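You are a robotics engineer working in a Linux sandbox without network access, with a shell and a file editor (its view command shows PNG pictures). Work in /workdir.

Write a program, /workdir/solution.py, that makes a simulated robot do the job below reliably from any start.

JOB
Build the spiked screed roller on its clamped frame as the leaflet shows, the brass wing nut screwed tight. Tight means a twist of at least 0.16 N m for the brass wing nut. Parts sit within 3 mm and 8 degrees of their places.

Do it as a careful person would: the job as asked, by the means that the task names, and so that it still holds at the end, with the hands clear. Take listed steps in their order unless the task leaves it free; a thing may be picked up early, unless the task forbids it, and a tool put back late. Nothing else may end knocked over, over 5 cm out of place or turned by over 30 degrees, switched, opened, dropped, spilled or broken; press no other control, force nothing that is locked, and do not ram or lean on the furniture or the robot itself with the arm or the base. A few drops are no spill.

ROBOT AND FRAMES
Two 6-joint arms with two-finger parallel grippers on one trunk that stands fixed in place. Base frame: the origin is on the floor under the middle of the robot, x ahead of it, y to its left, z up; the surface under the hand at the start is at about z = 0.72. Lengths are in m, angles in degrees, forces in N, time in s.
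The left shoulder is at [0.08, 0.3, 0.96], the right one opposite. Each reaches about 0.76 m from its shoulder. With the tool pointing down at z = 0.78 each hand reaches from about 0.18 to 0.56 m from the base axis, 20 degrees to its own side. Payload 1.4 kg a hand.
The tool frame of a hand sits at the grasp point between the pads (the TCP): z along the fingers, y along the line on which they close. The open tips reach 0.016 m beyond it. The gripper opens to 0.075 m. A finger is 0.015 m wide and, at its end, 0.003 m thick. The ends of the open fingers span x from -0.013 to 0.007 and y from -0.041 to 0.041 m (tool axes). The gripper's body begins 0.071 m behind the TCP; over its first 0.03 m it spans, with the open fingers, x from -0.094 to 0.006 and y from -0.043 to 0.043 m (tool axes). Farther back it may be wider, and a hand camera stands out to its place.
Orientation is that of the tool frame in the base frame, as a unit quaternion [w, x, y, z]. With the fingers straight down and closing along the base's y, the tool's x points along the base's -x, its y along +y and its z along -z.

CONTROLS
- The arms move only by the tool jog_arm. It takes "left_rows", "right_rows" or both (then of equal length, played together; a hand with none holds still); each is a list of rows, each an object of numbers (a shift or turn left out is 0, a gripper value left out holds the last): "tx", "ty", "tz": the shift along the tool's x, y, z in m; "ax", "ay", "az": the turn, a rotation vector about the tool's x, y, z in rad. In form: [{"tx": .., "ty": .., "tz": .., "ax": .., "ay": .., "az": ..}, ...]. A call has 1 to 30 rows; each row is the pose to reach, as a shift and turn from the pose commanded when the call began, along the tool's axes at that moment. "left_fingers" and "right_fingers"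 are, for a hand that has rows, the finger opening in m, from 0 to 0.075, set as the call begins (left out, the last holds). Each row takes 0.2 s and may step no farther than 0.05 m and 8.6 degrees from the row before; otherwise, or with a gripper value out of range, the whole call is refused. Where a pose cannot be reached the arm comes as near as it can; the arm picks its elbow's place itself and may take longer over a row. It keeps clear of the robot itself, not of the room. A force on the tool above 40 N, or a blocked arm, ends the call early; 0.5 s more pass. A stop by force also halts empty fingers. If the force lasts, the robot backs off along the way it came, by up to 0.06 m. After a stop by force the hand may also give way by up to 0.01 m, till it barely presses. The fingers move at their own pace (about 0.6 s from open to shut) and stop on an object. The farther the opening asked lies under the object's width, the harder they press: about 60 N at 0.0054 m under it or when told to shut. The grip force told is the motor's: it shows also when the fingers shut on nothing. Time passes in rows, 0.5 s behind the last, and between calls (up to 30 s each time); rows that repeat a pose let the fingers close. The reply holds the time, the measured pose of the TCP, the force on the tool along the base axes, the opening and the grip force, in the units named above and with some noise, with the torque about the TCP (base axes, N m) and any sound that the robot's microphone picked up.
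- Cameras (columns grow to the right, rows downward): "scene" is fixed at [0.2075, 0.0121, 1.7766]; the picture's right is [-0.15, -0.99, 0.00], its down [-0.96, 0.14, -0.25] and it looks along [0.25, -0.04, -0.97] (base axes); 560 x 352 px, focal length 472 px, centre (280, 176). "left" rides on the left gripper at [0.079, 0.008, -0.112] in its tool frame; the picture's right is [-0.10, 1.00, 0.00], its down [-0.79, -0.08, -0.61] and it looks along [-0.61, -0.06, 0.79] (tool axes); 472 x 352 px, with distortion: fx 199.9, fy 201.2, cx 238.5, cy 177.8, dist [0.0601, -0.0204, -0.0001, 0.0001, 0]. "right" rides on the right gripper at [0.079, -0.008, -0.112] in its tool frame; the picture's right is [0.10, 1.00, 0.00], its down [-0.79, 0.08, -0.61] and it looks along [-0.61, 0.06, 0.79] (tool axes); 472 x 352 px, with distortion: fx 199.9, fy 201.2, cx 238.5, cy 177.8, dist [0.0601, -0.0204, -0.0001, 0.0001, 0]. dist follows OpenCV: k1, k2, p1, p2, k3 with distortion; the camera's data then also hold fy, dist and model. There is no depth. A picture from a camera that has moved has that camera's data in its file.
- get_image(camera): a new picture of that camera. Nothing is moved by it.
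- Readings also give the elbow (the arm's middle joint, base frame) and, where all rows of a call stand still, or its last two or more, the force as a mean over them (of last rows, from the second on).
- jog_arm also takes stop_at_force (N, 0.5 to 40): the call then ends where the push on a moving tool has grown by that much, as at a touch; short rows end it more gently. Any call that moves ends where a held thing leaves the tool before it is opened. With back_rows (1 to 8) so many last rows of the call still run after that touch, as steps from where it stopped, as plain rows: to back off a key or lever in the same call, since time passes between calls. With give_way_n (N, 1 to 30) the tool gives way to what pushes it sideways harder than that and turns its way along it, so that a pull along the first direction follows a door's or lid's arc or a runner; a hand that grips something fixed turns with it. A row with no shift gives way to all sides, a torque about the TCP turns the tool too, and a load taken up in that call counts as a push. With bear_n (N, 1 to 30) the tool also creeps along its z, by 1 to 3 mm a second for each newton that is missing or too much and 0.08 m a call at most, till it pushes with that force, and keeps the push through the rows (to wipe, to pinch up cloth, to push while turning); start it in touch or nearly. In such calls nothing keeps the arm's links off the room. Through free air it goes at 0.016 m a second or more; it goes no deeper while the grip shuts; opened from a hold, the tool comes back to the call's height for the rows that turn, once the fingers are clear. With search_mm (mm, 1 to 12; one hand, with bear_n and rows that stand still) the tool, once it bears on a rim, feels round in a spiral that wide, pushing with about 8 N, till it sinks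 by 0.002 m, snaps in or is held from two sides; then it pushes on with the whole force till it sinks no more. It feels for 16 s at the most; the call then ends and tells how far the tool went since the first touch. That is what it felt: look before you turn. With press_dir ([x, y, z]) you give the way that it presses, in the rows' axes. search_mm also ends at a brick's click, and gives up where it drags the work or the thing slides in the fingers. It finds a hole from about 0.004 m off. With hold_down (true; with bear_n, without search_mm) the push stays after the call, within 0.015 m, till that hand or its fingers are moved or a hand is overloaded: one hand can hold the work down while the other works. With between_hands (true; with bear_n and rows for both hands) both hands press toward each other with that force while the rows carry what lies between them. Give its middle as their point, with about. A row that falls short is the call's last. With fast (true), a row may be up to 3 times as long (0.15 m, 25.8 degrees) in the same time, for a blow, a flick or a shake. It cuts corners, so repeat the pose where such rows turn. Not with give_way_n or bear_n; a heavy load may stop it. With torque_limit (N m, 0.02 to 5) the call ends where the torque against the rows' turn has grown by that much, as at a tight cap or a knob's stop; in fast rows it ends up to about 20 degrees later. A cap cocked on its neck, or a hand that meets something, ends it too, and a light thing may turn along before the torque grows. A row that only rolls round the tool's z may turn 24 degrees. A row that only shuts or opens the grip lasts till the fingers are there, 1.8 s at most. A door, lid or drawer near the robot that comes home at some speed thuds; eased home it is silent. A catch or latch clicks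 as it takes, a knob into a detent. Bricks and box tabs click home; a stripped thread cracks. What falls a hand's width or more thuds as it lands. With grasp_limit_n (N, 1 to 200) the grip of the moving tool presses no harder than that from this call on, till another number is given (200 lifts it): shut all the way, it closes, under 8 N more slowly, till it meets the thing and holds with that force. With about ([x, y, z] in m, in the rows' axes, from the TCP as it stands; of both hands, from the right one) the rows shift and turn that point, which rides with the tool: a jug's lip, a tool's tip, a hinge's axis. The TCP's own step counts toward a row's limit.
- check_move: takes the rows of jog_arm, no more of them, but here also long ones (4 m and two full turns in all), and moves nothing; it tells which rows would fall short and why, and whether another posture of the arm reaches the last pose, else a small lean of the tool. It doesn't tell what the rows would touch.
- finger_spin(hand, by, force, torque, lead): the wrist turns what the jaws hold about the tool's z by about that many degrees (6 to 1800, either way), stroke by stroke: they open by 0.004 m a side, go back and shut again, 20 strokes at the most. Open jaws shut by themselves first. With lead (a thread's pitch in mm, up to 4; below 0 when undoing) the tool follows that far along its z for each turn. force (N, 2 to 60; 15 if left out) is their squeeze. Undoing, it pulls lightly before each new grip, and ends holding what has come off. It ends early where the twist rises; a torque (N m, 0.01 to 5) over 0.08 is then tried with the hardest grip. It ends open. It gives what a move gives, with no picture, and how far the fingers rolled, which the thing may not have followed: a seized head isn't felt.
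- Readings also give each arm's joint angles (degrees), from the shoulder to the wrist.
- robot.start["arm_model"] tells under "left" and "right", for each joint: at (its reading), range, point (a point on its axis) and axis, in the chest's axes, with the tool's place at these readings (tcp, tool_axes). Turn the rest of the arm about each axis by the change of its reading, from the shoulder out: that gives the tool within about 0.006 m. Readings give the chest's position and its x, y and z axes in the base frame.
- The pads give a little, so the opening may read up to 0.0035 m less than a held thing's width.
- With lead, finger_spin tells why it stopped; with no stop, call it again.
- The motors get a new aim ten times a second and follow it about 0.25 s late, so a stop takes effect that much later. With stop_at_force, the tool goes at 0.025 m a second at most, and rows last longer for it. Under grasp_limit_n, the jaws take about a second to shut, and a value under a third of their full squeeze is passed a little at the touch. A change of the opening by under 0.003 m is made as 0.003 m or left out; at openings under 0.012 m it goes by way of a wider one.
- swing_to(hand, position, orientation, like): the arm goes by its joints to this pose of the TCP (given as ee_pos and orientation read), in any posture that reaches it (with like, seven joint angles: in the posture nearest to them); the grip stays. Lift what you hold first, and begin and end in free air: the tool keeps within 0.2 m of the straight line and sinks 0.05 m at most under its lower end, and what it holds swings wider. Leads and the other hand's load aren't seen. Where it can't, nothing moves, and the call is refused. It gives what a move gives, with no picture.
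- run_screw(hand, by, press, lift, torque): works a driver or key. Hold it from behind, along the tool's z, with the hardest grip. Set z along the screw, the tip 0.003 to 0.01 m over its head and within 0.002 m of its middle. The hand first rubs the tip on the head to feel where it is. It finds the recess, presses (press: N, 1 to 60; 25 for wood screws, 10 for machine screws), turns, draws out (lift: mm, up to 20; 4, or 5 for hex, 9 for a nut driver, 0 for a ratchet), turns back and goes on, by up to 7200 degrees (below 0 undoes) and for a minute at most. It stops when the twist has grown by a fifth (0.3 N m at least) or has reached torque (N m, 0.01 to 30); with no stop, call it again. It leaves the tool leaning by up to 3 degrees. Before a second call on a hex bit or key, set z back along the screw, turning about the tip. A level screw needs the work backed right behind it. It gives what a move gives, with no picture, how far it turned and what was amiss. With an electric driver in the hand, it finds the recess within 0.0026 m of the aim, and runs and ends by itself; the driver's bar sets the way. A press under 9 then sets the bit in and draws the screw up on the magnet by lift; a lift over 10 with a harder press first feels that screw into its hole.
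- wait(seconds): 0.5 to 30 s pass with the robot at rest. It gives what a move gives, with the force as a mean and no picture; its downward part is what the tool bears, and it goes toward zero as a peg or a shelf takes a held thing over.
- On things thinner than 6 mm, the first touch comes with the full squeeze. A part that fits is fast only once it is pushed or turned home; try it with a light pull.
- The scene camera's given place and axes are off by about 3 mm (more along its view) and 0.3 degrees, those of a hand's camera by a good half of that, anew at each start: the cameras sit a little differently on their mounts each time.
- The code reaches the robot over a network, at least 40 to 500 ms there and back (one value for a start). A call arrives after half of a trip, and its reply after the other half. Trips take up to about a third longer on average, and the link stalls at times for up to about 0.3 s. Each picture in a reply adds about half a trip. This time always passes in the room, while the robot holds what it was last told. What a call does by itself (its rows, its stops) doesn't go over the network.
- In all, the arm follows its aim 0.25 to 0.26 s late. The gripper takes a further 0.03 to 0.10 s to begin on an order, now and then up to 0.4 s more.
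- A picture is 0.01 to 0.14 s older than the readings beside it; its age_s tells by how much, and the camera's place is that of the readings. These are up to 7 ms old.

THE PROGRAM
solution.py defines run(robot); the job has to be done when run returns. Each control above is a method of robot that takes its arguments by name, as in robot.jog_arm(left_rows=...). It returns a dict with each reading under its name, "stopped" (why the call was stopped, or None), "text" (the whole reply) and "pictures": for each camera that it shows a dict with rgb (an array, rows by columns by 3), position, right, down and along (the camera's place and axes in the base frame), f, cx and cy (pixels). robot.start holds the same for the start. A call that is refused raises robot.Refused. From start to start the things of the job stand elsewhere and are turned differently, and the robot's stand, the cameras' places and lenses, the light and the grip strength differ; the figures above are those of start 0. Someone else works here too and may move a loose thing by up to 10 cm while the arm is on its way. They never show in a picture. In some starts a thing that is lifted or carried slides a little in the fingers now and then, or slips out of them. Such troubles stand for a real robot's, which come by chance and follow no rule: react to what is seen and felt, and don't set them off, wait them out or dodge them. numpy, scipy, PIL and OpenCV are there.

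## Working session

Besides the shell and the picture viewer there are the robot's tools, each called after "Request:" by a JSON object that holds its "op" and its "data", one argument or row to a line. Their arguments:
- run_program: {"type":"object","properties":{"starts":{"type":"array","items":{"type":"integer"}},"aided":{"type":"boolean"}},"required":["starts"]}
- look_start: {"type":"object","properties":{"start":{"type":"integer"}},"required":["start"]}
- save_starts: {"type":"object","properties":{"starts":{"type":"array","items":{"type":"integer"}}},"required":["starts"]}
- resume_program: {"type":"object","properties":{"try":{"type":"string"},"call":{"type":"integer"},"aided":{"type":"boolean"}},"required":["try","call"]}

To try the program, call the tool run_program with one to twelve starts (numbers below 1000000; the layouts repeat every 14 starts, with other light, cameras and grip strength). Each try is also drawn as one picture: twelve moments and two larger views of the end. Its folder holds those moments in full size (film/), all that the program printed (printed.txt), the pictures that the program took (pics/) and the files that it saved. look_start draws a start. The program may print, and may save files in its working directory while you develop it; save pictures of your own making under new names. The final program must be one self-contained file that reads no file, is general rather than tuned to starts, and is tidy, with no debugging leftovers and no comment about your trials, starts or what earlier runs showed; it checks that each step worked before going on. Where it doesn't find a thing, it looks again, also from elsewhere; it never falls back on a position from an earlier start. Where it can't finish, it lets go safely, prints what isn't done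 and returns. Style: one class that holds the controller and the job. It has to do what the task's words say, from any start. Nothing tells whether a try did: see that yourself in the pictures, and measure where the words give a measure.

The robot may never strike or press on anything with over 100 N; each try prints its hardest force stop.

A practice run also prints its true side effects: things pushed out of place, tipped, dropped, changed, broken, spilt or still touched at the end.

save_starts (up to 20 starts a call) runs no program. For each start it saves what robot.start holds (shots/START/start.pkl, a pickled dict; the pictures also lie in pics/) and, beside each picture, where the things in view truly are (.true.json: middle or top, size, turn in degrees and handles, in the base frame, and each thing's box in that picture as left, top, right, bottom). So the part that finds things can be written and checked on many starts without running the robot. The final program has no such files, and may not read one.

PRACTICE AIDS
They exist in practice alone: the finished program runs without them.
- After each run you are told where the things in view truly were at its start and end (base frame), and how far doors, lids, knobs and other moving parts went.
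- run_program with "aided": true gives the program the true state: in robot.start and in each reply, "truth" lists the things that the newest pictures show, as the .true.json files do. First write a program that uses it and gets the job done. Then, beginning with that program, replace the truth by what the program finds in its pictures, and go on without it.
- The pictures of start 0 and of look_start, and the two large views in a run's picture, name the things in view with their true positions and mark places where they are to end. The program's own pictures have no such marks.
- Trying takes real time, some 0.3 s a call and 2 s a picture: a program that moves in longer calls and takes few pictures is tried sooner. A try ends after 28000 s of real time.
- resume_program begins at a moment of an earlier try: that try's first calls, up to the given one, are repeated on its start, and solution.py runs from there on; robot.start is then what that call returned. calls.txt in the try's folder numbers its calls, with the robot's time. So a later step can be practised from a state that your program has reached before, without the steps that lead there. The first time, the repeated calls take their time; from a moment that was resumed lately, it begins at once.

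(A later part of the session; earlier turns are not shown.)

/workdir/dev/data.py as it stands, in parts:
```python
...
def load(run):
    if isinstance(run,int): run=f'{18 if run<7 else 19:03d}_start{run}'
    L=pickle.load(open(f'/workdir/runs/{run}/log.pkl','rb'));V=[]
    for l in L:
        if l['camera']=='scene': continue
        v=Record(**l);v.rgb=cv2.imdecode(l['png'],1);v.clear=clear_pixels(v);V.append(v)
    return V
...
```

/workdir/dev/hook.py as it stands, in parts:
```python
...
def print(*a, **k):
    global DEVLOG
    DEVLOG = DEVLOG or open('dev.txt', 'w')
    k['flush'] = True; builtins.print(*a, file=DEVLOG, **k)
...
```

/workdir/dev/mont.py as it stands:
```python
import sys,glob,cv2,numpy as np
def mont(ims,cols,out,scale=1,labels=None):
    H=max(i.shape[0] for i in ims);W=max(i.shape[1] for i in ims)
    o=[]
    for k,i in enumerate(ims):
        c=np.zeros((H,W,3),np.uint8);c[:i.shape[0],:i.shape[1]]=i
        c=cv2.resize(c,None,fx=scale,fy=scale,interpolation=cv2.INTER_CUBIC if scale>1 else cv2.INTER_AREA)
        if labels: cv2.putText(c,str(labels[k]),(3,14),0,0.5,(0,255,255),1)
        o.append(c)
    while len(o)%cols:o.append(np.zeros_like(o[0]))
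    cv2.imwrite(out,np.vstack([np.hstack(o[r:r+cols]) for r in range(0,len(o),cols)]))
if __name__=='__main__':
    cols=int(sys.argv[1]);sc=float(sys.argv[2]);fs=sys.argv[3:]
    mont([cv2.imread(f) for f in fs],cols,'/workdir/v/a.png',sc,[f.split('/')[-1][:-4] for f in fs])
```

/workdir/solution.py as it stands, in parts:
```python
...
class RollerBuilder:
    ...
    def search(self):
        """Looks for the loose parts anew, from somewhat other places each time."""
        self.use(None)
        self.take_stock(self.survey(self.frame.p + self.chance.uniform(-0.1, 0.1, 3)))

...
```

View /workdir/v/a.png

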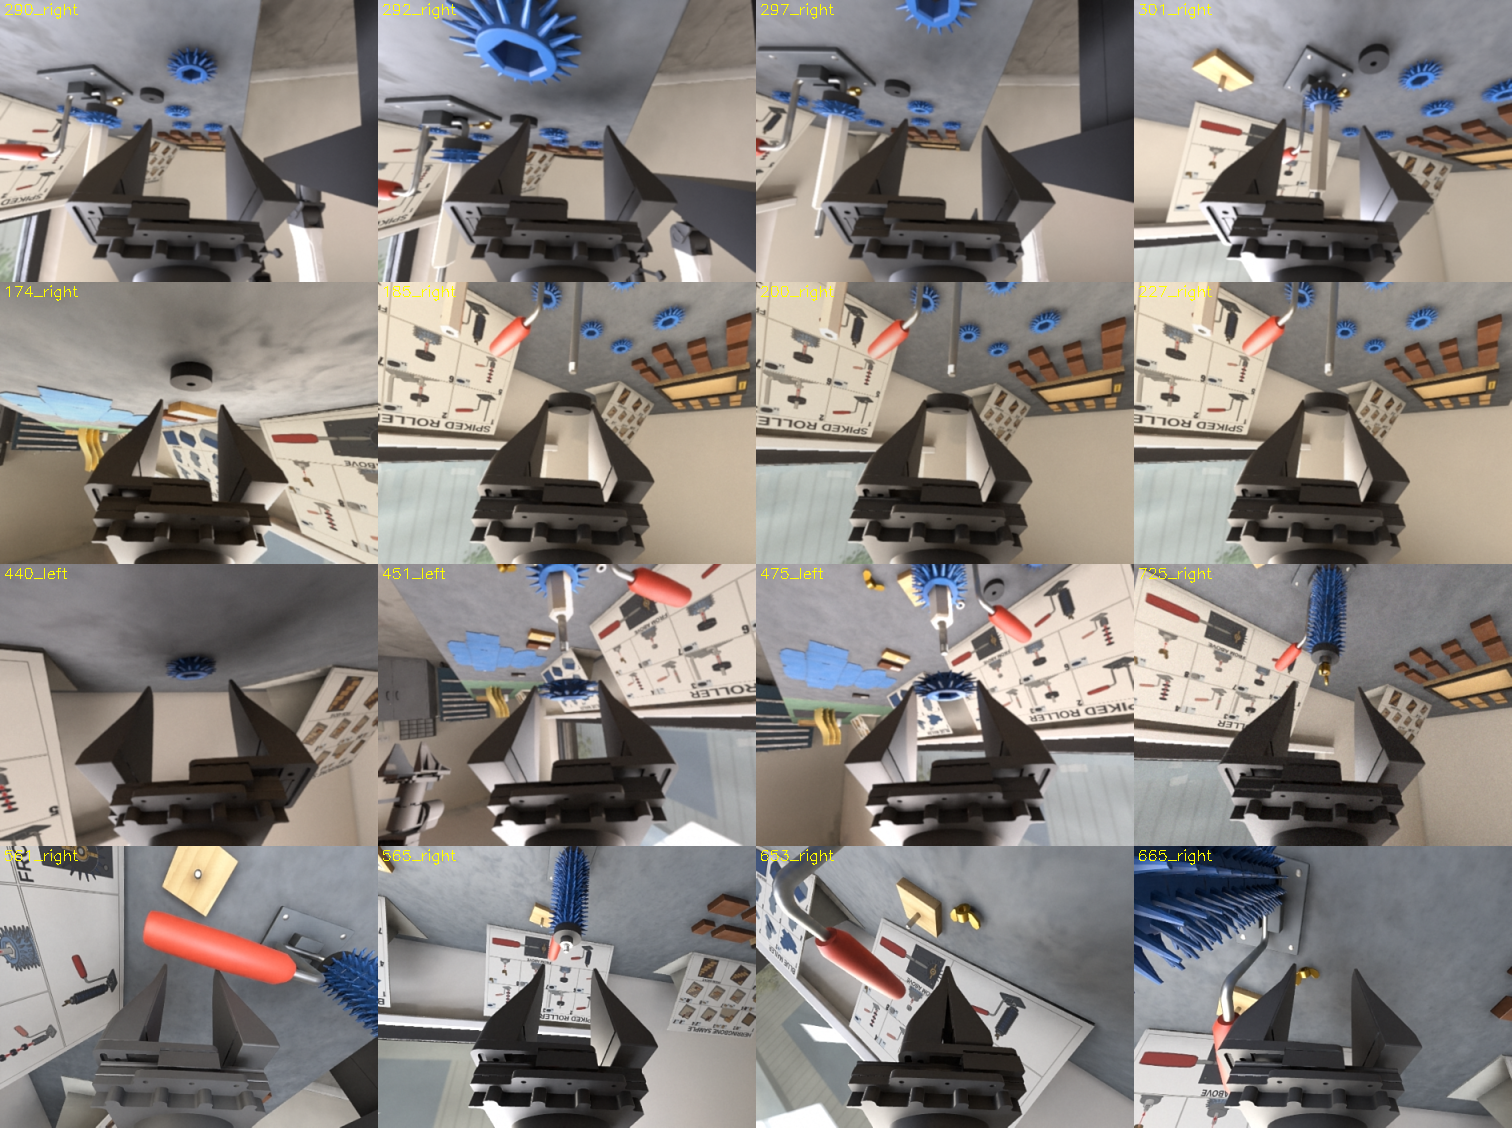

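```bash
cd /workdir && f(){ s=$1; shift; for n in "$@"; do ls runs/073_start$s/pics/${n}_*.png; done; }; python - <<'E'
import cv2
im=cv2.imread('/workdir/runs/073_start413/pics/725_right.png')[70:158,180:298]
cv2.imwrite('/workdir/v/413_zoom.png',cv2.resize(im,(472,352),interpolation=cv2.INTER_CUBIC))
E
python dev/mont.py 4 0.8 $(f 418 178 184 594 606 609 612 620 711) $(f 423 546 548 554 556 579 582 585) v/413_zoom.png
```

```text
(no output)
```

View /workdir/v/a.png

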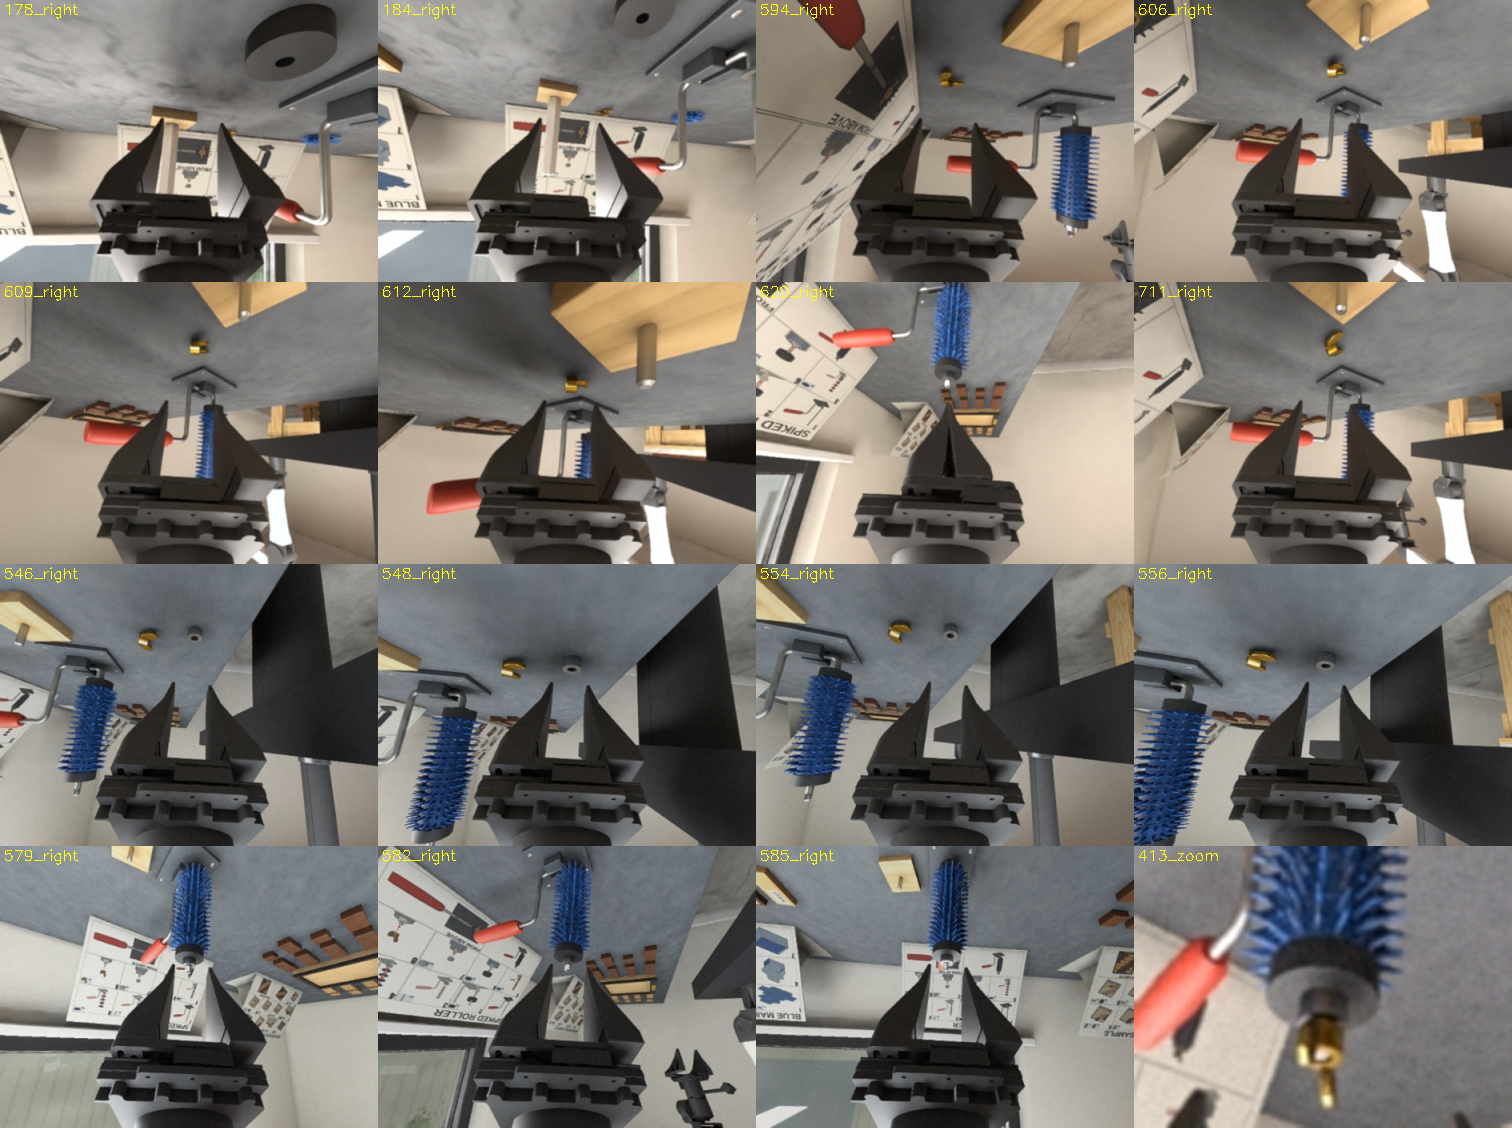

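```bash
cd /workdir && grep -n "def dump" -A6 dev/hook.py | cut -c1-220; ls runs/070_start309; grep -h -i "fast\|tight" runs/070_*/dev.txt | cut -c1-200 | head -30
```

```text
144:    def dump(s): pickle.dump(s.robot.log, open('log.pkl', 'wb')); pickle.dump(s.robot.moves, open('moves.pkl', 'wb'))
calls.txt
dev.txt
film
film.png
log.pkl
moves.pkl
pics
printed.txt
solution.py
state_145.pkl
state_176.pkl
state_220.pkl
state_254.pkl
state_287.pkl
state_315.pkl
state_346.pkl
state_377.pkl
state_410.pkl
state_437.pkl
state_465.pkl
state_500.pkl
state_534.pkl
state_608.pkl
[667 1042s] FAST idle 0.00 before 0.24 now 0.66 turned 0.2 w 0.0140 foot 0.9266
The roller is built and its nut is tight.
END built 13 tight True cpu 120
[650 1056s] FAST idle -0.01 before 0.17 now 0.68 turned 0.2 w 0.0141 foot 0.9261
The roller is built and its nut is tight.
END built 13 tight True cpu 109
[1034 1812s] FAST idle -0.06 before 0.24 now 0.75 turned 0.3 w 0.0141 foot 0.9275
The roller is built and its nut is tight.
END built 13 tight True cpu 606
[634 1153s] FAST idle -0.02 before 0.21 now 0.65 turned 0.2 w 0.0141 foot 0.9260
The roller is built and its nut is tight.
END built 13 tight True cpu 124
[648 1018s] FAST idle -0.02 before 0.20 now 0.75 turned 0.6 w 0.0139 foot 0.9261
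The roller is built and its nut is tight.
END built 13 tight True cpu 111
[722 1123s] UNSETTLED tighten [ 0.4 -0.9  3.6] lead [-0.4 -0.6  1.6] F [-0.6, 1.0, -0.8] q [62.7, 57.0, 0.0, 33.7, 78.8, 139.4, 75.7] 
[761 1220s] UNSETTLED tighten [ 1.  -0.3  5.4] lead [-1.3 -1.9 -1.8] F [1.3, -1.0, 0.1] q [62.8, 56.8, 0.0, 35.1, 77.8, 139.6, 76.3] 
[774 1252s] FAST idle 0.00 before 0.15 now 0.57 turned 0.3 w 0.0139 foot 0.9259
The roller is built and its nut is tight.
END built 13 tight True cpu 186
```

```bash
cd /workdir && python - <<'E'
import pickle,glob,re,numpy as np
for d in sorted(glob.glob('runs/070_*')):
    n=int(re.search(r'\[(\d+) \d+s\] FAST',open(d+'/dev.txt').read()).group(1))
    M=pickle.load(open(d+'/moves.pkl','rb'))
    free=[m[5][2] for m in M if n-45<m[0]<n-12]
    print(d[5:],'twist read in free strokes: %.2f .. %.2f'%(min(free),max(free)),' at the end: %.2f'%max(m[5][2] for m in M if n-8<=m[0]<=n))
E
cmp solution.py <(cat src/*.py) && cmp solution.py runs/073_start430/solution.py && echo "installed file = tested file"; grep -nE "open\(|pickle|truth|import |print\(" solution.py; grep -niE "#.*(start [0-9]|trial|run [0-9]|debug|earlier)" solution.py; grep -c "^class " solution.py
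```

```text
070_start309 twist read in free strokes: -0.04 .. 0.07  at the end: 0.66
070_start310 twist read in free strokes: -0.05 .. 0.10  at the end: 0.68
070_start311 twist read in free strokes: -0.05 .. 0.07  at the end: 0.75
070_start312 twist read in free strokes: -0.03 .. 0.08  at the end: 0.65
070_start315 twist read in free strokes: -0.04 .. 0.08  at the end: 0.75
070_start320 twist read in free strokes: -0.08 .. 0.11  at the end: 0.57
installed file = tested file
7:import itertools
8:from types import SimpleNamespace as Record
10:import cv2
11:import numpy as np
12:from scipy.optimize import least_squares
13:from scipy.spatial.transform import Rotation
1895:                print("Setback:", trouble)
1901:            print("The hand could not be cleared away:", trouble)
1903:        print("The roller is built and its nut is tight." if self.tight else "Not done: " + ", ".join(missing))
1
```

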